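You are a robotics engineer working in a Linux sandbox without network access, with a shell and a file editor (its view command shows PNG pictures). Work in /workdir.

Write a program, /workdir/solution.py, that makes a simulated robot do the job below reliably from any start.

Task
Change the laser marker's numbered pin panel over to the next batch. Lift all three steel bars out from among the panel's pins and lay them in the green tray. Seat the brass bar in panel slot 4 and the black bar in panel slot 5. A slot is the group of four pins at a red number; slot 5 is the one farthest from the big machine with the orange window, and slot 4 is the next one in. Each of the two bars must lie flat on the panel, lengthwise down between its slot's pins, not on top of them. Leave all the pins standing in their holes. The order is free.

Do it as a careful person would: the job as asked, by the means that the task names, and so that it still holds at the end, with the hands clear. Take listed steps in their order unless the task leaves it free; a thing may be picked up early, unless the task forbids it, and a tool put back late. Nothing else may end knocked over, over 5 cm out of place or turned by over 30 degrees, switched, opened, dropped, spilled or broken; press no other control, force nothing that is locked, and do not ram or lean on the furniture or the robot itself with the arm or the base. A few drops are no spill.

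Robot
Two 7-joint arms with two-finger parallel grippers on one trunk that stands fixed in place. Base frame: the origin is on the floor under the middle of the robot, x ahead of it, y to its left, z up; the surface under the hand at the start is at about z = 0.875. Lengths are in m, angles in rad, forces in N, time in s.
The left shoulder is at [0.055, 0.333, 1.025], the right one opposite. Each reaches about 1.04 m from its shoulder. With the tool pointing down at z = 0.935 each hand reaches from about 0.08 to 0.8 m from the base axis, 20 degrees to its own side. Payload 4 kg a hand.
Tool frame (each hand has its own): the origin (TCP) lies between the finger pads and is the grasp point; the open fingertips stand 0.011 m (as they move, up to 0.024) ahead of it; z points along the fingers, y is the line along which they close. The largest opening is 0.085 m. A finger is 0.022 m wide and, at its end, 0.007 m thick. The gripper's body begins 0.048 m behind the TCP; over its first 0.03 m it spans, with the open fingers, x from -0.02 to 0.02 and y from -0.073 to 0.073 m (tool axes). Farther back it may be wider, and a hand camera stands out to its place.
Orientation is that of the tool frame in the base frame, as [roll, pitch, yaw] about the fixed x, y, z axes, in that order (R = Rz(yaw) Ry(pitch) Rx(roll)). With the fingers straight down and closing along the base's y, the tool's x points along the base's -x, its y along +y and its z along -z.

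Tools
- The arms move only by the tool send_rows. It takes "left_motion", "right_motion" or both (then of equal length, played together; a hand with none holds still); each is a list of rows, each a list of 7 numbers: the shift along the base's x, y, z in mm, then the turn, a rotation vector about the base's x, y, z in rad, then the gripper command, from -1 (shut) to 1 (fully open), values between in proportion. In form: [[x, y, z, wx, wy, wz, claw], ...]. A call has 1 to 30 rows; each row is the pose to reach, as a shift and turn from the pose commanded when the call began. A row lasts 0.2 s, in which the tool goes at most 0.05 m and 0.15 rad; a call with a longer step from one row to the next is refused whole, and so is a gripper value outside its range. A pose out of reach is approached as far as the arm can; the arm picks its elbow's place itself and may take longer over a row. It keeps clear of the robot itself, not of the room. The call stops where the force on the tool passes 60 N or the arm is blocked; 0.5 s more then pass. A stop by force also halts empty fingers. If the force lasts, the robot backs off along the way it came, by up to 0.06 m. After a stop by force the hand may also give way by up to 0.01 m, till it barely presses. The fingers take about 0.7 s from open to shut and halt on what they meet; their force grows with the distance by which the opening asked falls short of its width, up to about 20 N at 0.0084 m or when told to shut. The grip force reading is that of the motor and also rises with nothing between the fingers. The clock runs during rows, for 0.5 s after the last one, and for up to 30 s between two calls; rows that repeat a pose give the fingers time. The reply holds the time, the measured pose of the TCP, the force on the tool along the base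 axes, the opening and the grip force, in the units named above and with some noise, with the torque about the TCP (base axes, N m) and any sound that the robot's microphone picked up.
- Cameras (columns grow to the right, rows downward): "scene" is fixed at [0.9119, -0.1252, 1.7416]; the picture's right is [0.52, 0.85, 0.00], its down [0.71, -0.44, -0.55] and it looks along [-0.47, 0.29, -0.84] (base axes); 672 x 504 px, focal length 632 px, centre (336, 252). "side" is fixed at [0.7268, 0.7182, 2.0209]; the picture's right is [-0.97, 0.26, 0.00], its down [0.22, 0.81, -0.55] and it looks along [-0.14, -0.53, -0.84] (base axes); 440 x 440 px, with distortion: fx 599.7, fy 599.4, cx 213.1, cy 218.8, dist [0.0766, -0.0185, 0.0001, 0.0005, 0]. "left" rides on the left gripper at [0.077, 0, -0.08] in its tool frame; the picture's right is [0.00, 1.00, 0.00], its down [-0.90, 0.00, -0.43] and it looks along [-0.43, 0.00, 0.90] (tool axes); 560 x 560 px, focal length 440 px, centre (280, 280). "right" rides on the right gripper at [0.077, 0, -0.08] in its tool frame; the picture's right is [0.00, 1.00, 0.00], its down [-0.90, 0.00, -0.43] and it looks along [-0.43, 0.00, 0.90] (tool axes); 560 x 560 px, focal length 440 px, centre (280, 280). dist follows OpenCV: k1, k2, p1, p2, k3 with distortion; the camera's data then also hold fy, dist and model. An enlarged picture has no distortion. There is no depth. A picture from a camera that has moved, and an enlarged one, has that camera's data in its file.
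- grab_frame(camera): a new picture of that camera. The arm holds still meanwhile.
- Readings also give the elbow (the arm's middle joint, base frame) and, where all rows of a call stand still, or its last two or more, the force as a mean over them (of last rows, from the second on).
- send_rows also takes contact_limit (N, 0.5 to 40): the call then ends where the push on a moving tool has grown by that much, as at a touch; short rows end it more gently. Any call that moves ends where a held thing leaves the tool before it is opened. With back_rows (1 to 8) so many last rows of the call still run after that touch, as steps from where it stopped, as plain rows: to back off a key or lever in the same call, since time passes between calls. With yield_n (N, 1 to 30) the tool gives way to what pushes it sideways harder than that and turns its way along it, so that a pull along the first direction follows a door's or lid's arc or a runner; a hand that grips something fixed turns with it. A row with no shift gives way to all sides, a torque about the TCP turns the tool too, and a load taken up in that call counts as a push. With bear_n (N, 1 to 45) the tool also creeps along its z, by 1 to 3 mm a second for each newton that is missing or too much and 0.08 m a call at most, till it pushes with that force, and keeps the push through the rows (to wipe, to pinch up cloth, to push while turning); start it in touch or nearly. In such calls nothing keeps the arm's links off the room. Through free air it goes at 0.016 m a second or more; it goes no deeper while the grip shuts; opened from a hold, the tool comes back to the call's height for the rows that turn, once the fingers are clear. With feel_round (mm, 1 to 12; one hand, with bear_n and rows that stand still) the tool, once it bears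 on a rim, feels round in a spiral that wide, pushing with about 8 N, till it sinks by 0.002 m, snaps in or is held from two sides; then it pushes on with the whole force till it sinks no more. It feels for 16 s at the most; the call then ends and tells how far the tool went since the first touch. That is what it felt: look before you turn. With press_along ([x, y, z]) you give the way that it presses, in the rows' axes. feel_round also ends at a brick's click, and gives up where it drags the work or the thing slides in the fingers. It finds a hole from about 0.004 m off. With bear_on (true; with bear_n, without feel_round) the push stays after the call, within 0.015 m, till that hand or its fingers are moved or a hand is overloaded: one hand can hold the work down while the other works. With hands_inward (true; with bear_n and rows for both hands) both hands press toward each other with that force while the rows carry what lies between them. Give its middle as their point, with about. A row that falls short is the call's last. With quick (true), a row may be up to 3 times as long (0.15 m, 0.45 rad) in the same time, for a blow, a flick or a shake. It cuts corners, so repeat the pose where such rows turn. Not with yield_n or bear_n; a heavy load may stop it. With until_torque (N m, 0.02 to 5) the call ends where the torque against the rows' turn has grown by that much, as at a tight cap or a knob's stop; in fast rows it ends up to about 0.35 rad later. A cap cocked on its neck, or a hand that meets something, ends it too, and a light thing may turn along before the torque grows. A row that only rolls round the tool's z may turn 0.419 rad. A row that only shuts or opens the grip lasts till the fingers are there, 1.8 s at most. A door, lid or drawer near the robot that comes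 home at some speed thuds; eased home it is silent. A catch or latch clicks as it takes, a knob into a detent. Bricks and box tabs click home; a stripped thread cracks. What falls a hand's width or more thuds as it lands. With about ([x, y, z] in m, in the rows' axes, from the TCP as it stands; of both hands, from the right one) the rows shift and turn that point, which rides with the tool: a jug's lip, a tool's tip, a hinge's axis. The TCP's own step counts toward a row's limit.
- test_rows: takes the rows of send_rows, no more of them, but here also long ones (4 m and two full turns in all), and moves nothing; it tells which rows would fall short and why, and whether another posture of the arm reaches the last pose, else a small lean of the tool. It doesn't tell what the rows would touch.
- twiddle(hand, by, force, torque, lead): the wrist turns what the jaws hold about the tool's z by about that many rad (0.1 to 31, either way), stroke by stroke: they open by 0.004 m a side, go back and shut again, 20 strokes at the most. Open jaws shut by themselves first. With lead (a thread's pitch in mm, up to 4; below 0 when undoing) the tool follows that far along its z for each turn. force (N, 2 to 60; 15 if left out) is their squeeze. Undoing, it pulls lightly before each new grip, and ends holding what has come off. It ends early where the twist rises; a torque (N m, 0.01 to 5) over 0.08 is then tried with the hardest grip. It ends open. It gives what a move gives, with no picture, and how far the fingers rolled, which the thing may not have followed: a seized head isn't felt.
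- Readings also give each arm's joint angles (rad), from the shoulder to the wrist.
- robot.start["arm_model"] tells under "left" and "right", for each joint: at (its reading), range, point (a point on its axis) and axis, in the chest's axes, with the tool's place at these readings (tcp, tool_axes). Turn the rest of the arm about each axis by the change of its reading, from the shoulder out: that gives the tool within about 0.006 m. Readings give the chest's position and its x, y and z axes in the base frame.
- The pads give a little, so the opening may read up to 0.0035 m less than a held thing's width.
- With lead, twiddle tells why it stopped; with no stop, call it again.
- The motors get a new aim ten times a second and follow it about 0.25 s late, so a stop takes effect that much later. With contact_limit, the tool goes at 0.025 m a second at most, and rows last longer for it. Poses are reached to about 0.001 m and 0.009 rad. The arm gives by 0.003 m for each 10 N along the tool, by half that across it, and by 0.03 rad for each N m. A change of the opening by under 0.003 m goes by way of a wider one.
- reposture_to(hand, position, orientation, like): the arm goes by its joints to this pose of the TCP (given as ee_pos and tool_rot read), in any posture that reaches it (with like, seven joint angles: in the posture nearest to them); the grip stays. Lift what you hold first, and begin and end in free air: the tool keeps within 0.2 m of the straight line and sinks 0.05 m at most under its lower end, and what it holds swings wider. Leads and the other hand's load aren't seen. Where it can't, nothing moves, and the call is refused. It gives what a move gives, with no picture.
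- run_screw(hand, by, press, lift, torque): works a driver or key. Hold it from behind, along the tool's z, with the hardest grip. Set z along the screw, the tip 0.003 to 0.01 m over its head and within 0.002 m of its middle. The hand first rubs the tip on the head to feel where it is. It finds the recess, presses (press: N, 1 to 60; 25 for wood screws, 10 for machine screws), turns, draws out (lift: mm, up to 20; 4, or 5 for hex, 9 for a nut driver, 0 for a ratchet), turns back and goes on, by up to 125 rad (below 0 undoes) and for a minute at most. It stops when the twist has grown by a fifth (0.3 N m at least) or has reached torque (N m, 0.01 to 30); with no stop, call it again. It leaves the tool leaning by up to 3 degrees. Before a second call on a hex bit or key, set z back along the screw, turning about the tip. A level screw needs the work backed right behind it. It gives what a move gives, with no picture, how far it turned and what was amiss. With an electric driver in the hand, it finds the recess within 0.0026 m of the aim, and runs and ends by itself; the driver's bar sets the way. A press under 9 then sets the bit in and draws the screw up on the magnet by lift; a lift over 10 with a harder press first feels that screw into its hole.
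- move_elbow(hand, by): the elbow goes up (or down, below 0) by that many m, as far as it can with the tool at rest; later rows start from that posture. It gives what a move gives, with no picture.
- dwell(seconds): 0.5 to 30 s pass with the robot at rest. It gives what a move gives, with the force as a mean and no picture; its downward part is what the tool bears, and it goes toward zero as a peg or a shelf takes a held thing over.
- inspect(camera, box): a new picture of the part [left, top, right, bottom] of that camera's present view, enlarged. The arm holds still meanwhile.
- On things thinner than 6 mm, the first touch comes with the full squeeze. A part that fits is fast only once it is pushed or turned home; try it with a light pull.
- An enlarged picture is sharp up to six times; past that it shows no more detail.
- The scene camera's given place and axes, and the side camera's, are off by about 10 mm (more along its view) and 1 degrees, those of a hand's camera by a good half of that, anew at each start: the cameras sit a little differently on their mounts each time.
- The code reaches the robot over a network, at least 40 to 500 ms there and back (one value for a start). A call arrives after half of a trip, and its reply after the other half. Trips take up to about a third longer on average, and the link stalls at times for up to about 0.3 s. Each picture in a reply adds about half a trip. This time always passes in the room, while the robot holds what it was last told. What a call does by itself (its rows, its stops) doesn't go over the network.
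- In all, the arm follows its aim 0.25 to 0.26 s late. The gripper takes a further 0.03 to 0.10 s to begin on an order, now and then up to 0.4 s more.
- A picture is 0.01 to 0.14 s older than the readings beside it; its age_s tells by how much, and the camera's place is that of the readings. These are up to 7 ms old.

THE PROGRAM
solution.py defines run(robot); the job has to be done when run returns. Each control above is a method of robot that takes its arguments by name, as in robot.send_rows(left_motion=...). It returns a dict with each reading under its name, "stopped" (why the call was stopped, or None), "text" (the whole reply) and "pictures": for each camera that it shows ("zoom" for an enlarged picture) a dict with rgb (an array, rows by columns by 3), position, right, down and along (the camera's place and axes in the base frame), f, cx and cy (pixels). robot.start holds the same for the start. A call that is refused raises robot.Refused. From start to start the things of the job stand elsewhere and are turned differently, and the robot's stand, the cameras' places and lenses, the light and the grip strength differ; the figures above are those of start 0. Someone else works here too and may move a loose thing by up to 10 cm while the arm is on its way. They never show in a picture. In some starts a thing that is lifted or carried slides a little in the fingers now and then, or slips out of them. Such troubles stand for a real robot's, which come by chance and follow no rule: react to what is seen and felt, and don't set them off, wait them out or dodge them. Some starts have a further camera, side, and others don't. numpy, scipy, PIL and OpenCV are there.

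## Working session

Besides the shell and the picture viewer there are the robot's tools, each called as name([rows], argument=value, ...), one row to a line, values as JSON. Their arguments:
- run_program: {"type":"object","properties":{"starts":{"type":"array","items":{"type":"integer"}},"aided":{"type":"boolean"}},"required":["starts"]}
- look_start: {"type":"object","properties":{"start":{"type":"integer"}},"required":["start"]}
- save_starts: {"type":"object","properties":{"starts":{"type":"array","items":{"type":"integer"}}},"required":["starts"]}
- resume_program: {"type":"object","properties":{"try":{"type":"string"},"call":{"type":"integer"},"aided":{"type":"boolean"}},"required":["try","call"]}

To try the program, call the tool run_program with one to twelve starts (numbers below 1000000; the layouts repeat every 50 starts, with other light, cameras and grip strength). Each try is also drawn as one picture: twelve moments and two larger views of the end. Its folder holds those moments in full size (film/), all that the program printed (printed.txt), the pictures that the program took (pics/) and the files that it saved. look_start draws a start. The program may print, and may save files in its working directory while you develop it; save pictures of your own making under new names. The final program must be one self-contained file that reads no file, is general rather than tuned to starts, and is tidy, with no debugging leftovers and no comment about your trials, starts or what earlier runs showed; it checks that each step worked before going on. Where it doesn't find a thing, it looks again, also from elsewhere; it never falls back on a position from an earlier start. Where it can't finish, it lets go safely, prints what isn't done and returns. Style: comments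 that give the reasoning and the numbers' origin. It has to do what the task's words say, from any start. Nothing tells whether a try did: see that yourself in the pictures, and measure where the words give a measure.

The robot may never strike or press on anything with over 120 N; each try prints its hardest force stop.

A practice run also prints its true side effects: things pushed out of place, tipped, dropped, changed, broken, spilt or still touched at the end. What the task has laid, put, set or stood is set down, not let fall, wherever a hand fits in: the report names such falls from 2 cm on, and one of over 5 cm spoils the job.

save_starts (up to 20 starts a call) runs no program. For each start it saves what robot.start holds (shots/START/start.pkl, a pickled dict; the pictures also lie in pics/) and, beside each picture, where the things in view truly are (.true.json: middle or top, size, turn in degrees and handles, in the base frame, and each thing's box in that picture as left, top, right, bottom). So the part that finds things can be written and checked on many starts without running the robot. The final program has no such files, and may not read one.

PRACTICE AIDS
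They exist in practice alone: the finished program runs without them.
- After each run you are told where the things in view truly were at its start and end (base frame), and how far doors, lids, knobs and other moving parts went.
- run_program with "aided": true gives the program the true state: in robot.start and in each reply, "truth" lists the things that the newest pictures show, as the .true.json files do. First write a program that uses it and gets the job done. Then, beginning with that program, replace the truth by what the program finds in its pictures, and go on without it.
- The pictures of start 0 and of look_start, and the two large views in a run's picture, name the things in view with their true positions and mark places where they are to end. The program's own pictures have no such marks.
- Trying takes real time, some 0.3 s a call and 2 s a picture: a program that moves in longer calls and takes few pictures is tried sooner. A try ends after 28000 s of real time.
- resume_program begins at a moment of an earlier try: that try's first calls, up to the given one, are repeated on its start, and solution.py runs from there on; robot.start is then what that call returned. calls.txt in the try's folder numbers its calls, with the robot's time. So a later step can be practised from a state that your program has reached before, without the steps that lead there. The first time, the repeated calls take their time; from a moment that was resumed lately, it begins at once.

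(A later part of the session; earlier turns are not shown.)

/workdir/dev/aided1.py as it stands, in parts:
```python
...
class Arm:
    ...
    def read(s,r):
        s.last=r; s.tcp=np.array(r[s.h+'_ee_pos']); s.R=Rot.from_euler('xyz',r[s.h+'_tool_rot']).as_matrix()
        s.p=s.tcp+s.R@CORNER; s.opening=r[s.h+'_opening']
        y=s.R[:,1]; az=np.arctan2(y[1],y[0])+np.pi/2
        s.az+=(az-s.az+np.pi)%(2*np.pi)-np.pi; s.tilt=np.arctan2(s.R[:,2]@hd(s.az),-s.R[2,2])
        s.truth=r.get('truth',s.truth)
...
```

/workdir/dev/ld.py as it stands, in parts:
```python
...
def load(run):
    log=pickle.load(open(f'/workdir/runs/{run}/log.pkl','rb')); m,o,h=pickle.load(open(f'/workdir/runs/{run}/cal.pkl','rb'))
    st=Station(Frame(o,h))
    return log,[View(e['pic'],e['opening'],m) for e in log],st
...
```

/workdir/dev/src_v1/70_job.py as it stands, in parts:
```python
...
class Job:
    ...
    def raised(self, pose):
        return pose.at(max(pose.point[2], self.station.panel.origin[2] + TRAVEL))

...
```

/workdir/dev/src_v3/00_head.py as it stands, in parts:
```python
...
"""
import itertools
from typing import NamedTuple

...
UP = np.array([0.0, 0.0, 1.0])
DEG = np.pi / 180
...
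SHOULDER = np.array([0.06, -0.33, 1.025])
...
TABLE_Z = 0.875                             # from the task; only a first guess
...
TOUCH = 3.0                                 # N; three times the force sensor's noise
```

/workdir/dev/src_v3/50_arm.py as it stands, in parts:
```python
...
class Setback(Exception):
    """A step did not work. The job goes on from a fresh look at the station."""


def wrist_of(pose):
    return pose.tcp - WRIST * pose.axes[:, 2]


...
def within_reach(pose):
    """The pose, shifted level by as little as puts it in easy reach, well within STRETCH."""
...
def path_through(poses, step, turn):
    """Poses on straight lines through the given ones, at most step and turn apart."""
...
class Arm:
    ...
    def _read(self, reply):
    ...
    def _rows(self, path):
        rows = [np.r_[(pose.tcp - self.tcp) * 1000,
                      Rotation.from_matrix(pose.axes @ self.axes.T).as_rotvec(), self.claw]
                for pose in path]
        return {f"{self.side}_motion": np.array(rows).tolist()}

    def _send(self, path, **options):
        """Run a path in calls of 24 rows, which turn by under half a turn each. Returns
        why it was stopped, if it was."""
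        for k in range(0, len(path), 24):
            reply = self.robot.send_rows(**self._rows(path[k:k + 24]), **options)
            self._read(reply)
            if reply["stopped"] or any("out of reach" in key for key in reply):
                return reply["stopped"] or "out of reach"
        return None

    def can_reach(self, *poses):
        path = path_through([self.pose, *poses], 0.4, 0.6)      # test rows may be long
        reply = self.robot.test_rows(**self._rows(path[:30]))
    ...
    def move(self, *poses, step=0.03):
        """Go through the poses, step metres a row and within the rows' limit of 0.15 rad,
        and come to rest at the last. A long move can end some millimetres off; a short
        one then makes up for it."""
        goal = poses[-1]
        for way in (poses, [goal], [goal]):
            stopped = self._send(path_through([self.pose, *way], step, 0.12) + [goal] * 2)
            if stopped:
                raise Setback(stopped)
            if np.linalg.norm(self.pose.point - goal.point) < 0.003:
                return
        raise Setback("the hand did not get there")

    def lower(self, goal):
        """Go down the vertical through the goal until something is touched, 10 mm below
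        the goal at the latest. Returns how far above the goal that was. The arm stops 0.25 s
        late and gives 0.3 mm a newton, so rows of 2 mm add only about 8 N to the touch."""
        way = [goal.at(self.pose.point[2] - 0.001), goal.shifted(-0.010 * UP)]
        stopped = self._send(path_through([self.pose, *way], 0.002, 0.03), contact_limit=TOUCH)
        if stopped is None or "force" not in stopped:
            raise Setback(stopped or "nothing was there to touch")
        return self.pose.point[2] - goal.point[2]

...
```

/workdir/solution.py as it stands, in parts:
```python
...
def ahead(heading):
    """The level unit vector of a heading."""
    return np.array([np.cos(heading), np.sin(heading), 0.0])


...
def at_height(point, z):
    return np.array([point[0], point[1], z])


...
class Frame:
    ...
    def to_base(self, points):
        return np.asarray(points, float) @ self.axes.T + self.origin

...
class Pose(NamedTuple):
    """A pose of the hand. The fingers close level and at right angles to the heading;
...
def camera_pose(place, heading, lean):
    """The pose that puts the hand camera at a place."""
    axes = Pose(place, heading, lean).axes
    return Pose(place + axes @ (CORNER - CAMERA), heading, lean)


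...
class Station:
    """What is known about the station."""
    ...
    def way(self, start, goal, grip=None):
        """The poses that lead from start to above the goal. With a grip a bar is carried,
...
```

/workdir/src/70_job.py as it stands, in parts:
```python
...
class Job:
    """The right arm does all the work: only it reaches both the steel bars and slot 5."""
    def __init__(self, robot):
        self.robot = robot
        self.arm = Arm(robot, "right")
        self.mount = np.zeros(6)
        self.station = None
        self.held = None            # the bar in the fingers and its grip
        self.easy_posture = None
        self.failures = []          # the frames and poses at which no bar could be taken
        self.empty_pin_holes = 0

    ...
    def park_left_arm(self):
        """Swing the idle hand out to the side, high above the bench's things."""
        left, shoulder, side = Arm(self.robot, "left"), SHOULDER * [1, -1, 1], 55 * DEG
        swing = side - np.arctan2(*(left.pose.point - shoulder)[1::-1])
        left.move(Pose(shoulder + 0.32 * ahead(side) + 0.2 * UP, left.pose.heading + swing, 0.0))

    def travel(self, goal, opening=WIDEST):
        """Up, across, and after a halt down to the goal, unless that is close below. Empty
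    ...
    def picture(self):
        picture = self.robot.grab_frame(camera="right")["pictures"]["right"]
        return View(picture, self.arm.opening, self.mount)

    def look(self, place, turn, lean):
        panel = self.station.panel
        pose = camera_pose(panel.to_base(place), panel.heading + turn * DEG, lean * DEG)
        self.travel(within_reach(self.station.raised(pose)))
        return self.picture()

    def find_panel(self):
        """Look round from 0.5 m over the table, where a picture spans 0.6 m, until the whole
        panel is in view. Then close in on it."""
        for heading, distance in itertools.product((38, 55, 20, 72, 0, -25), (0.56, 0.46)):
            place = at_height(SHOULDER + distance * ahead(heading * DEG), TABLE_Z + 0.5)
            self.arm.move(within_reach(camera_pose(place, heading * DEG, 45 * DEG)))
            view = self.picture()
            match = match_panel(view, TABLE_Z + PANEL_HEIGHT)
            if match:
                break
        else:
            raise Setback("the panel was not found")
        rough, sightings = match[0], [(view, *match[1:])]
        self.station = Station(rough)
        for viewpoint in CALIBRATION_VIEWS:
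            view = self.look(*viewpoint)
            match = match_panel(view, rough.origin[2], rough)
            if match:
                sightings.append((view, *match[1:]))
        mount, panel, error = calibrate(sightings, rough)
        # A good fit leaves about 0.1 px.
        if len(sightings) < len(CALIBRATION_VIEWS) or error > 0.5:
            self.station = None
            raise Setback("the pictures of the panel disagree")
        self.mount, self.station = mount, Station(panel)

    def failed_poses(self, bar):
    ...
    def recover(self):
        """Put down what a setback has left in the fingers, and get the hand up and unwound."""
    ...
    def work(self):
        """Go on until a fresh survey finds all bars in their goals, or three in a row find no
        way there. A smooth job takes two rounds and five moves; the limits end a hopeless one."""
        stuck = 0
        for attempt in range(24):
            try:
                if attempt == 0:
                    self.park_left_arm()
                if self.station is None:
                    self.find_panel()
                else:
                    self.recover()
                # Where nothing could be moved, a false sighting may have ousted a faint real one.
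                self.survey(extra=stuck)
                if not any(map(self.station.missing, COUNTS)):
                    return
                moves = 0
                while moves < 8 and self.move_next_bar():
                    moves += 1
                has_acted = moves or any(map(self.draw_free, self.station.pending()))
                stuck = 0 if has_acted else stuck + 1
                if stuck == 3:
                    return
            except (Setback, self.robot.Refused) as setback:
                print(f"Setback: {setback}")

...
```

```bash
cd /workdir && python - <<'EOF'
import pickle,glob,numpy as np
for f in sorted(glob.glob('shots/*/start.pkl'),key=lambda f:int(f.split('/')[1])):
    s=pickle.load(open(f,'rb'))
    print(f.split('/')[1],np.round(s['right_ee_pos'],3),np.round(s['right_tool_rot'],2),np.round(s['right_joint angles'],1),'|',np.round(s['left_ee_pos'],3),np.round(s['left_joint angles'],1))
print([j['range'] for j in s['arm_model']['right']['joints']] if 'joints' in s['arm_model']['right'] else s['arm_model']['right'])
EOF
```

```text
0 [ 0.37  -0.067  1.152] [-3.14  0.   -3.14] [ 0.6  0.2 -0.1  1.3  0.   1.7  2.4] | [0.366 0.278 1.153] [-1.   0.5 -1.9  1.5  0.5  1.8  2.4]
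1 [ 0.365 -0.092  1.153] [-3.14  0.    3.14] [ 0.6  0.2 -0.   1.3  0.   1.6  2.5] | [0.402 0.224 1.18 ] [-0.6  0.3 -1.2  1.3  0.3  1.7  2.6]
2 [ 0.366 -0.085  1.152] [ 3.14  0.   -3.14] [ 0.6  0.2 -0.   1.3  0.   1.6  2.5] | [0.279 0.603 1.208] [-0.7  0.1  0.3  1.2 -0.   1.8 -2.2]
3 [ 0.368 -0.08   1.195] [-3.14  0.   -3.14] [ 0.6  0.2 -0.1  1.1  0.   1.8  2.5] | [0.425 0.34  1.152] [ 2.1 -0.6  1.3  1.4  0.6  1.8  2.5]
4 [ 0.363 -0.098  1.153] [ 3.14  0.   -3.14] [ 0.6  0.2 -0.   1.3  0.   1.6  2.5] | [0.378 0.262 1.153] [-0.9  0.2 -1.3  1.5  0.1  1.6  2.8]
5 [ 0.367 -0.084  1.177] [3.14 0.   3.14] [ 0.6  0.2 -0.1  1.2  0.   1.7  2.5] | [0.34  0.16  1.217] [ 0.5  0.1 -0.   1.3  0.   1.8  2.6]
6 [ 0.368 -0.078  1.192] [-3.14  0.    3.14] [ 0.6  0.2 -0.1  1.1  0.   1.8  2.4] | [0.325 0.189 1.215] [ 0.6 -0.   0.1  1.3  0.   1.8  2.7]
7 [ 0.372 -0.055  1.153] [-3.14  0.   -3.14] [ 0.7  0.2 -0.   1.2  0.   1.7  2.4] | [0.405 0.218 1.153] [ 0.2  0.1 -0.2  1.4  0.   1.6  2.8]
8 [ 0.372 -0.057  1.152] [3.14 0.   3.14] [ 0.7  0.2 -0.   1.2  0.   1.7  2.4] | [0.356 0.291 1.175] [ 1.8 -0.3  1.2  1.5  0.3  1.8  2.6]
9 [ 0.369 -0.072  1.152] [ 3.14  0.   -3.14] [ 0.6  0.2 -0.1  1.3  0.   1.7  2.4] | [0.359 0.287 1.221] [ 1.8 -0.2  1.3  1.3  0.2  1.9  2.7]
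10 [ 0.367 -0.084  1.203] [-3.14  0.    3.14] [ 0.7  0.2 -0.   1.1  0.   1.8  2.5] | [0.374 0.269 1.152] [ 2.1 -0.5  1.2  1.5  0.5  1.8  2.3]
11 [ 0.356 -0.12   1.183] [-3.14  0.   -3.14] [ 0.5  0.1 -0.1  1.3  0.   1.7  2.5] | [0.33  0.182 1.188] [ 0.5 -0.  -0.   1.4  0.   1.7  2.6]
12 [ 0.37  -0.066  1.153] [ 3.14  0.   -3.14] [ 0.7  0.2 -0.   1.3  0.   1.7  2.4] | [0.364 0.282 1.152] [ 2.  -0.5  1.2  1.6  0.4  1.7  2.4]
13 [ 0.355 -0.125  1.177] [-3.14  0.   -3.14] [ 0.6  0.1 -0.   1.3  0.   1.7  2.5] | [0.399 0.229 1.173] [ 0.1  0.1 -0.2  1.3  0.   1.7  2.8]
14 [ 0.362 -0.102  1.182] [-3.14  0.    3.14] [ 0.6  0.2 -0.   1.2  0.   1.7  2.5] | [0.423 0.18  1.153] [-0.1  0.3 -0.7  1.3  0.2  1.7  2.6]
15 [ 0.357 -0.119  1.152] [-3.14  0.   -3.14] [ 0.6  0.1 -0.   1.4  0.   1.6  2.5] | [0.416 0.196 1.153] [-0.2  0.2 -0.7  1.3  0.1  1.6  2.6]
16 [ 0.37  -0.068  1.19 ] [-3.14  0.   -3.14] [ 0.7  0.2 -0.   1.1  0.   1.8  2.4] | [0.369 0.275 1.177] [-1.   0.4 -1.7  1.4  0.4  1.8  2.5]
17 [ 0.456 -0.058  1.153] [ 3.14  0.   -3.14] [ 0.5  0.4 -0.2  1.   0.1  1.7  2.5] | [0.373 0.268 1.186] [ 0.2  0.  -0.   1.4  0.   1.7  3. ]
18 [ 0.372 -0.055  1.152] [-3.14  0.    3.14] [ 0.7  0.2 -0.   1.2  0.   1.7  2.4] | [0.375 0.266 1.152] [ 0.   0.  -0.2  1.5  0.   1.6  2.9]
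19 [ 0.373 -0.053  1.199] [-3.14  0.    3.14] [ 0.7  0.3 -0.   1.   0.   1.8  2.4] | [0.39  0.243 1.153] [-0.7  0.2 -1.1  1.4  0.2  1.6  2.7]
20 [ 0.358 -0.117  1.182] [ 3.14  0.   -3.14] [ 0.6  0.1 -0.1  1.3  0.   1.7  2.5] | [0.384 0.254 1.187] [-0.8  0.4 -1.6  1.3  0.4  1.8  2.4]
21 [ 0.359 -0.111  1.177] [ 3.14  0.   -3.14] [ 0.5  0.1 -0.1  1.3  0.   1.7  2.5] | [0.405 0.218 1.152] [ 0.1  0.1 -0.2  1.4  0.   1.6  2.8]
22 [ 0.371 -0.062  1.153] [-3.14  0.    3.14] [ 0.6  0.2 -0.1  1.2  0.   1.7  2.4] | [0.32  0.198 1.235] [ 1.1 -0.   0.6  1.3  0.   1.9  2.6]
23 [ 0.368 -0.076  1.152] [-3.14  0.    3.14] [0.7 0.2 0.  1.3 0.  1.7 2.5] | [0.273 0.608 1.152] [-0.7  0.1  0.3  1.4 -0.   1.6 -2.2]
24 [ 0.37  -0.068  1.152] [ 3.14  0.   -3.14] [ 0.6  0.2 -0.1  1.3  0.   1.7  2.4] | [0.316 0.205 1.222] [ 1.8 -0.2  1.1  1.4  0.2  1.9  2.5]
25 [ 0.36  -0.109  1.153] [-3.14  0.   -3.14] [ 0.6  0.1  0.   1.4 -0.   1.6  2.5] | [0.296 0.589 1.196] [-0.7  0.1  0.2  1.3 -0.   1.8 -2.3]
26 [ 0.37  -0.067  1.153] [ 3.14  0.   -3.14] [ 0.6  0.2 -0.1  1.3  0.   1.7  2.4] | [0.3   0.226 1.232] [ 1.5 -0.2  0.8  1.4  0.2  1.9  2.5]
27 [ 0.37  -0.07   1.153] [-3.14  0.   -3.14] [0.7 0.2 0.  1.3 0.  1.7 2.4] | [0.32  0.198 1.215] [ 1.  -0.1  0.5  1.4  0.   1.8  2.6]
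28 [ 0.352 -0.131  1.152] [ 3.14  0.   -3.14] [ 0.2  0.1 -0.4  1.4  0.   1.6  2.5] | [0.415 0.199 1.153] [ 0.2  0.2 -0.2  1.3  0.   1.6  2.8]
29 [ 0.37  -0.069  1.152] [-3.14  0.   -3.14] [ 0.6  0.2 -0.1  1.3  0.   1.7  2.4] | [0.355 0.293 1.181] [ 0.9 -0.1  0.7  1.5  0.   1.7  3. ]
100 [ 0.373 -0.046  1.192] [-3.14  0.    3.14] [ 0.7  0.3 -0.   1.1  0.   1.8  2.4] | [0.328 0.185 1.22 ] [0.5 0.  0.  1.3 0.  1.8 2.6]
101 [ 0.363 -0.099  1.153] [-3.14  0.   -3.14] [ 0.6  0.2 -0.   1.3  0.   1.6  2.5] | [0.405 0.217 1.153] [-0.4  0.2 -0.9  1.4  0.2  1.6  2.7]
102 [ 0.356 -0.122  1.175] [-3.14  0.   -3.14] [ 0.6  0.1 -0.   1.3  0.   1.7  2.5] | [0.308 0.217 1.232] [ 1.6 -0.2  0.9  1.3  0.1  1.9  2.5]
103 [ 0.361 -0.106  1.152] [3.14 0.   3.14] [ 0.6  0.1  0.   1.4 -0.   1.6  2.5] | [0.326 0.187 1.201] [ 0.6 -0.   0.1  1.4  0.   1.8  2.7]
104 [ 0.365 -0.092  1.152] [-3.14  0.   -3.14] [ 0.6  0.2 -0.   1.3  0.   1.6  2.5] | [0.374 0.267 1.198] [ 0.2  0.  -0.   1.3  0.   1.8  2.9]
105 [ 0.358 -0.116  1.152] [-3.14  0.    3.14] [ 0.6  0.1 -0.   1.4  0.   1.6  2.5] | [0.341 0.159 1.203] [ 0.5  0.1 -0.   1.3  0.   1.8  2.6]
106 [ 0.424 -0.177  1.153] [ 3.14  0.   -3.14] [-0.   0.2 -0.6  1.3  0.1  1.7  2.6] | [0.291 0.593 1.153] [-0.7  0.1  0.2  1.4 -0.   1.6 -2.3]
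107 [ 0.372 -0.057  1.153] [3.14 0.   3.14] [ 0.7  0.2 -0.   1.2  0.   1.7  2.4] | [0.38  0.26  1.152] [-0.9  0.5 -1.8  1.5  0.5  1.8  2.3]
108 [ 0.371 -0.064  1.152] [3.14 0.   3.14] [ 0.7  0.2 -0.   1.3  0.   1.7  2.4] | [0.38  0.259 1.192] [ 2.  -0.3  1.5  1.4  0.3  1.8  2.6]
109 [ 0.368 -0.076  1.188] [ 3.14  0.   -3.14] [ 0.6  0.2 -0.1  1.2  0.   1.8  2.4] | [0.307 0.217 1.237] [ 1.1 -0.1  0.5  1.3  0.1  1.9  2.7]
110 [ 0.369 -0.072  1.187] [ 3.14  0.   -3.14] [ 0.7  0.2 -0.   1.2  0.   1.8  2.4] | [0.328 0.183 1.209] [ 0.6 -0.   0.1  1.3  0.   1.8  2.6]
111 [ 0.363 -0.097  1.153] [-3.14  0.   -3.14] [ 0.6  0.2 -0.   1.3  0.   1.6  2.5] | [0.403 0.221 1.152] [-0.6  0.3 -1.2  1.4  0.3  1.7  2.6]
112 [ 0.371 -0.062  1.153] [3.14 0.   3.14] [ 0.7  0.2 -0.   1.2  0.   1.7  2.4] | [0.36  0.286 1.193] [ 1.7 -0.2  1.3  1.4  0.2  1.8  2.7]
113 [ 0.37  -0.066  1.152] [ 3.14  0.   -3.14] [ 0.7  0.2 -0.   1.3  0.   1.7  2.4] | [0.335 0.172 1.217] [ 0.5  0.  -0.   1.3  0.   1.8  2.6]
114 [ 0.365 -0.092  1.153] [-3.14  0.   -3.14] [ 0.6  0.2 -0.   1.3  0.   1.6  2.5] | [0.322 0.195 1.215] [ 0.5 -0.   0.   1.3  0.   1.8  2.7]
115 [ 0.352 -0.134  1.191] [-3.14  0.   -3.14] [ 0.5  0.1 -0.1  1.3  0.   1.8  2.5] | [0.333 0.174 1.203] [ 0.6  0.   0.1  1.3 -0.   1.8  2.6]
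116 [ 0.373 -0.048  1.222] [ 3.14  0.   -3.14] [ 0.7  0.3 -0.   0.9  0.   1.9  2.4] | [0.39  0.243 1.152] [-0.8  0.3 -1.5  1.4  0.3  1.7  2.5]
117 [ 0.367 -0.08   1.152] [-3.14  0.    3.14] [ 0.7  0.2 -0.   1.3  0.   1.6  2.5] | [0.32  0.199 1.211] [ 1.  -0.1  0.5  1.4  0.   1.8  2.6]
118 [ 0.358 -0.117  1.152] [-3.14  0.    3.14] [ 0.6  0.1 -0.   1.4  0.   1.6  2.5] | [0.365 0.28  1.153] [ 1.6 -0.2  1.2  1.6  0.2  1.6  2.8]
119 [ 0.371 -0.059  1.152] [-3.14  0.    3.14] [ 0.6  0.2 -0.1  1.2  0.   1.7  2.4] | [0.328 0.184 1.194] [ 0.6 -0.   0.1  1.4  0.   1.8  2.6]
{'at': [0.63216, 0.24278, -0.11205, 1.23901, 0.02635, 1.66086, 2.40384], 'range': [[-3.05433, 3.05433], [-2.19911, 2.19911], [-3.05433, 3.05433], [0.03491, 2.53073], [-3.05433, 3.05433], [-2.04204, 2.04204], [-3.05433, 3.05433]], 'point': [[0.06, -0.33, -0.1284], [0.0632, -0.3343, 0.0], [0.1077, -0.3096, 0.2042], [0.1443, -0.275, 0.4086], [0.2935, -0.1306, 0.4276], [0.3714, -0.0595, 0.4372], [0.3712, -0.0592, 0.2697]], 'axis': [[0.0, 0.0, 1.0], [-0.5908, 0.8068, 0.0], [-0.194, -0.142, -0.9707], [-0.6747, 0.7376, 0.0269], [-0.7365, -0.6703, -0.0903], [-0.6731, 0.7395, 0.0007], [0.0002, -0.0008, 1.0]], 'slides': [False, False, False, False, False, False, False], 'tcp': [0.3712, -0.0591, 0.1277], 'tool_axes': [[-1.0, -0.0006, 0.0002], [-0.0006, 1.0, 0.0008], [-0.0002, 0.0008, -1.0]]}
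```

```bash
cd /workdir && cat dev/story.sh; grep -E "^# (survey|choose_plan|lower|let_go|see_lying|.*RAISED)|held thing" runs/018_start32/trace.txt | cut -c1-330
```

```text
#!/bin/bash
# story.sh run : compact story of falls and recoveries
grep -E '^# (DROP|TRUE|HOVERMISS|choose_plan|.*RAISED|let_go)|heardthud|stopped in row.*held thing' /workdir/runs/$1/trace.txt | awk '
/^# TRUE/ { if ($0 ~ /tilt 0 / && $0 !~ /MISS/ && !drop) next; key=$3 $4 $5 $6; if (key in seen && $0 !~ /MISS/) next; seen[key]=1 }
/^# DROP/ || /held thing/ {drop=1}
/RAISED.*(injected|held thing)/ {next}
/^[0-9]/ { if ($0 !~ /held thing/) next; print "REAL SLIP", $1, $4, $5, $6; next }
/^# let_go/ {next}
{print}' | sed -E 's/^# //; s/choose_plan //; s/([0-9]\.[0-9]{3})[0-9]/\1/g; s/, /,/g' | cut -c1-${2:-150}
# survey tray F([0.4237, -0.1398, 0.8751],58.5)[brassF([0.5093, 0.0122, 0.8771],45.0)r0.50 steelF([0.7257, 0.1777, 0.9621],45.0)r0.46 blackF([0.5821, -0.0423, 0.8771],105.0)r0.45 steelF([0.773, 0.1246, 0.9621],45.0)r0.37 steelF([0.8254, 0.0751, 0.9621],45.0)r0.34] pending 5 -> None
# choose_plan [steelF([0.7257, 0.1777, 0.9621],45.0)r0.46] -> [G(t0 a0 l46 o0.028) F([0.4551, -0.0887, 0.8801],328.5) True]
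# lower [P([0.7261, 0.1785, 0.9617],45.0,46)] -> -0.0000
# lower [P([0.4552, -0.0888, 0.8801],-31.5,46)] -> 0.0006
# let_go [] -> steelF([0.4546, -0.0884, 0.8807],-31.4)r0.46
# see_lying [F([0.4546, -0.0884, 0.8807],-31.4) 0.0070 0.1047] -> F([0.4561, -0.0898, 0.8807],-30.9)
# choose_plan [steelF([0.773, 0.1246, 0.9621],45.0)r0.37] -> [G(t0 a0 l46 o0.028) F([0.4237, -0.1398, 0.8801],133.5) True]
# lower [P([0.7737, 0.1256, 0.9617],45.5,46)] -> 0.0001
# lower [P([0.4236, -0.1397, 0.8801],133.5,46)] -> -0.0001
# let_go [] -> steelF([0.424, -0.139, 0.8799],133.5)r0.37
# see_lying [F([0.424, -0.139, 0.8799],133.5) 0.0070 0.1047] -> F([0.4263, -0.1389, 0.8799],133.0)
# choose_plan [steelF([0.8254, 0.0751, 0.9621],45.0)r0.34] -> [G(t0 a0 l46 o0.028) F([0.4002, -0.1782, 0.8801],133.5) True]
# lower [P([0.8246, 0.0744, 0.9617],45.0,46)] -> 0.0002
63 153.3 send24 [0.6716, -0.0903, 0.9924] h44.9 l46.2 op0.0 g18.8 F[0.4, -0.2, -2.4] j[0.4, 0.5, 0.3, 1.7, -1.2, 0.6, 1.5] stopped in row 11 (right hand): the held thing left the tool; the commanded pose is now the measured one
# survey tray F([0.4251, -0.1384, 0.8751],58.5)[brassF([0.5086, 0.0129, 0.8771],45.0)r0.56 steelF([0.457, -0.0882, 0.8801],150.0)r0.54 blackF([0.5814, -0.0415, 0.8771],105.0)r0.52 steelF([0.4251, -0.1398, 0.8801],135.0)r0.47 steelF([0.7596, 0.0023, 0.9621],45.0)r0.37] pending 3 -> None
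# choose_plan [steelF([0.7596, 0.0023, 0.9621],45.0)r0.37] -> [G(t0 a0 l46 o0.028) F([0.4016, -0.1768, 0.8801],133.5) True]
# lower [P([0.7599, 0.0012, 0.9617],44.5,46)] -> 0.0002
# lower [P([0.4015, -0.1767, 0.8801],133.5,46)] -> -0.0006
# let_go [] -> steelF([0.4003, -0.1769, 0.8794],133.5)r0.37
# see_lying [F([0.4003, -0.1769, 0.8794],133.5) 0.0070 0.1047] -> F([0.4006, -0.1777, 0.8794],134.0)
# choose_plan [brassF([0.5086, 0.0129, 0.8771],45.0)r0.56] -> [G(t0 a0 l46 o0.028) F([0.7231, 0.1759, 0.9621],45.0) True]
# lower [P([0.5101, 0.0141, 0.8767],45.5,46)] -> -0.0025
# lower [P([0.723, 0.1782, 0.9621],45.0,46)] -> 0.0004
# let_go [] -> brassF([0.7221, 0.1781, 0.9625],44.9)r0.56
# see_lying [F([0.7232, 0.176, 0.9621],45.0) 0.0040 0.0524] -> F([0.7225, 0.1764, 0.9621],45.5)
# lower [P([0.7232, 0.176, 0.9685],45.0,46)] -> -0.0005
# choose_plan [blackF([0.5814, -0.0415, 0.8771],105.0)r0.52] -> [G(t0 a0 l46 o0.028) F([0.6725, 0.2265, 0.9621],45.0) True]
# lower [P([0.5824, -0.0422, 0.8767],105.5,46)] -> -0.0005
# lower [P([0.6713, 0.2272, 0.9621],45.0,46)] -> 0.0026
# lower [P([0.6713, 0.2272, 0.9621],45.0,46)] -> 0.0028
# let_go [] -> blackF([0.6709, 0.2274, 0.9644],45.2)r0.52
# see_lying [F([0.6724, 0.2266, 0.9621],45.0) 0.0040 0.0524] -> F([0.6723, 0.2275, 0.9621],45.0)
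# lower [P([0.6724, 0.2266, 0.9691],45.0,46)] -> -0.0012
# survey tray F([0.4251, -0.1384, 0.8751],58.5)[blackF([0.6726, 0.2265, 0.9621],45.0)r0.52 steelF([0.4556, -0.0882, 0.8801],150.0)r0.49 steelF([0.4266, -0.1384, 0.8801],135.0)r0.46 steelF([0.4004, -0.1773, 0.8801],135.0)r0.46 brassF([0.7221, 0.177, 0.9621],45.0)r0.45] pending 0 -> None
```

View /workdir/runs/018_start32/film.png

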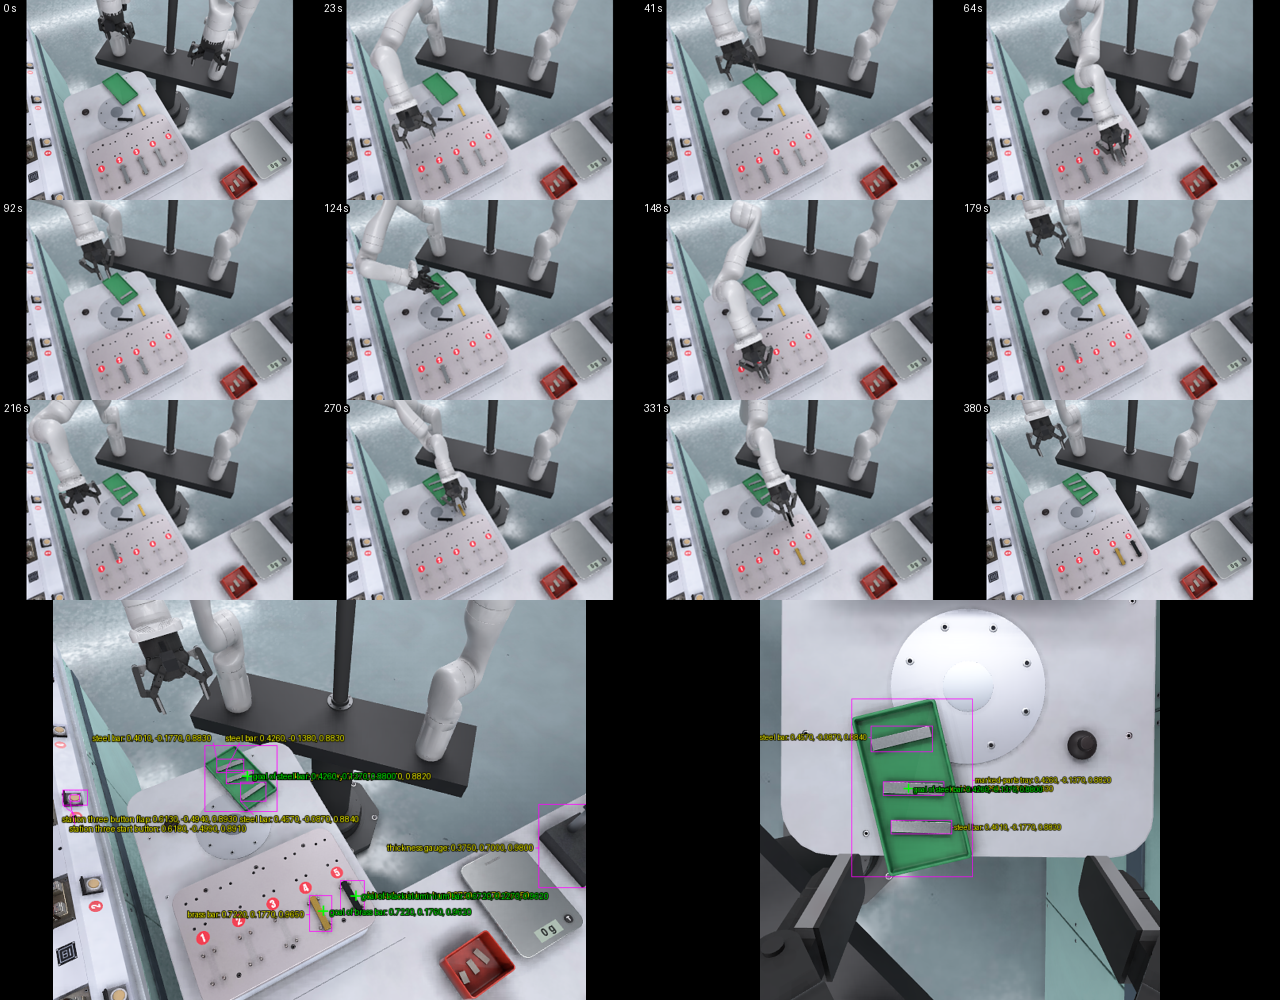

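```bash
cd /workdir && python - <<'EOF'
def sub(p,old,new):
    s=open(p).read(); assert s.count(old)==1,(p,old,s.count(old)); open(p,'w').write(s.replace(old,new))
sub('src/00_head.py','import itertools\n','import contextlib\nimport itertools\n')
p='src/50_arm.py'
sub(p,'''    """A step did not work. The job goes on from a fresh look at the station."""
''','''    """A step did not work. The job goes on from a fresh look at the station."""


class FellShort(Setback):
    """The hand met nothing, but the arm could not take it all the way."""
''')
sub(p,'''        """Run a path in calls of 24 rows, which turn by under half a turn each. Returns
        why it was stopped, if it was."""
        for k in range(0, len(path), 24):
            reply = self.robot.send_rows(**self._rows(path[k:k + 24]), **options)
            self._read(reply)
            if reply["stopped"] or any("out of reach" in key for key in reply):
                return reply["stopped"] or "out of reach"
        return None
''','''        """Run a path in calls of 24 rows, which turn by under half a turn each. Returns
        the setback that ended it early, if any."""
        for k in range(0, len(path), 24):
            reply = self.robot.send_rows(**self._rows(path[k:k + 24]), **options)
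            self._read(reply)
            if reply["stopped"]:
                return Setback(reply["stopped"])
            if any("out of reach" in key for key in reply):
                return FellShort("a pose was out of reach")
        return None
''')
sub(p,'''            stopped = self._send(path_through([self.pose, *way], step, 0.12) + [goal] * 2)
            if stopped:
                raise Setback(stopped)
''','''            stop = self._send(path_through([self.pose, *way], step, 0.12) + [goal] * 2)
            if stop:
                raise stop
''')
sub(p,'raise Setback("the hand did not get there")','raise FellShort("the hand did not get there")')
sub(p,'''        stopped = self._send(path_through([self.pose, *way], 0.002, 0.03), contact_limit=TOUCH)
        if stopped is None or "force" not in stopped:
            raise Setback(stopped or "nothing was there to touch")
''','''        stop = self._send(path_through([self.pose, *way], 0.002, 0.03), contact_limit=TOUCH)
        if "force" not in str(stop):
            raise stop or Setback("nothing was there to touch")
''')
p='src/70_job.py'
sub(p,'''        self.mount = np.zeros(6)
        self.station = None
''','''        self.mount, self.is_calibrated = np.zeros(6), False
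        self.station = None
''')
sub(p,'''        """Swing the idle hand out to the side, high above the bench's things."""
''','''        """Swing the idle hand out to the side. It stays at about the height at which the
        hands start, above the bench's things; much higher, its wrist would be overbent."""
''')
sub(p,'''        left.move(Pose(shoulder + 0.32 * ahead(side) + 0.2 * UP, left.pose.heading + swing, 0.0))
''','''        left.move(Pose(shoulder + 0.32 * ahead(side) + 0.16 * UP, left.pose.heading + swing, 0.0))
''')
sub(p,'''    def look(self, place, turn, lean):
        panel = self.station.panel
        pose = camera_pose(panel.to_base(place), panel.heading + turn * DEG, lean * DEG)
        self.travel(within_reach(self.station.raised(pose)))
        return self.picture()
''','''    def look(self, place, turn, lean):
        """A picture from a place, or from as near to it as the arm gets."""
        panel = self.station.panel
        pose = camera_pose(panel.to_base(place), panel.heading + turn * DEG, lean * DEG)
        with contextlib.suppress(FellShort):
            self.travel(within_reach(self.station.raised(pose)))
        return self.picture()
''')
sub(p,'''            self.arm.move(within_reach(camera_pose(place, heading * DEG, 45 * DEG)))
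            view = self.picture()
''','''            pose = within_reach(camera_pose(place, heading * DEG, 45 * DEG))
            # Turn first: leaning while the hand faces the trunk would overbend the wrist.
            with contextlib.suppress(FellShort):
                self.arm.move(self.arm.pose._replace(heading=pose.heading), pose)
            view = self.picture()
''')
sub(p,'''            self.station = None
            raise Setback("the pictures of the panel disagree")
        self.mount, self.station = mount, Station(panel)
''','''            raise Setback("the pictures of the panel disagree")
        self.mount, self.is_calibrated, self.station = mount, True, Station(panel)
''')
sub(p,'''                if self.station is None:
                    self.find_panel()
                else:
                    self.recover()
''','''                if self.station:
                    self.recover()
                if not self.is_calibrated:
                    self.find_panel()
''')
sub(p,'''        if self.station is None:
            return ["the panel was not found, and nothing was moved"]
''','''        if not self.is_calibrated:
            return ["the panel was not found, and nothing was moved"]
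''')
EOF
cat > dev/first.py <<'EOF'


def _work(self):
    left = None
    self.park_left_arm()
    l = SPY.last
    print('left', np.round(l['left_ee_pos'], 3), np.round(l['left_joint angles'], 2))
    place = at_height(SHOULDER + 0.56 * ahead(38 * DEG), TABLE_Z + 0.5)
    pose = within_reach(camera_pose(place, 38 * DEG, 45 * DEG))
    self.arm.move(self.arm.pose._replace(heading=pose.heading), pose)
    print('right', np.round(self.arm.tcp, 3), np.round(self.arm.joints, 2))


Job.work = _work
EOF
./build.sh dev dev/first.py; grep -n "def move" -A14 solution.py | head -40
```

```text
128:    def moved(self, shift, turn=0.0):
129-        """The frame shifted along its own axes, then turned."""
130-        return Frame(self.to_base(shift), self.heading + turn)
131-
132-    def lines_up(self, other, distance, turn):
133-        """Whether two bars on these frames would lie alike, either end first."""
134-        return (level_distance(self.origin, other.origin) < distance
135-                and abs(wrap(self.heading - other.heading, np.pi)) < turn)
136-
137-
138-def tip_reach(opening):
139-    """How far the fingertips stand ahead of the TCP. They swing on links of 57.5 mm,
140-    which gives the data sheet's 11 mm when open and TIP when nearly shut."""
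141-    link = 0.0575
142-    return TIP - link + np.sqrt(link ** 2 - (opening / 2 - 0.0057) ** 2)
--
666:    def move(self, *poses, step=0.03):
667-        """Go through the poses, step metres a row and within the rows' limit of 0.15 rad,
668-        and come to rest at the last. A long move can end some millimetres off; a short
669-        one then makes up for it."""
670-        goal = poses[-1]
671-        for way in (poses, [goal], [goal]):
672-            stop = self._send(path_through([self.pose, *way], step, 0.12) + [goal] * 2)
673-            if stop:
674-                raise stop
675-            if np.linalg.norm(self.pose.point - goal.point) < 0.003:
676-                return
677-        raise FellShort("the hand did not get there")
678-
679-    def lower(self, goal):
680-        """Go down the vertical through the goal until something is touched, 10 mm below
--
826:    def move_tray(self, tray):
827-        """Note the tray's place. If it was moved, what was laid in it has gone along."""
828-        old = self.tray
829-        if old and not old.lines_up(tray, 0.005, 4 * DEG):
830-            turn = wrap(tray.heading - old.heading, np.pi)
831-            new = Frame(tray.origin, old.heading + turn)
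832-            self.laid = [Frame(new.to_base(old.to_local(frame.origin)), frame.heading + turn)
833-                         if self.in_tray(frame) else frame for frame in self.laid]
```

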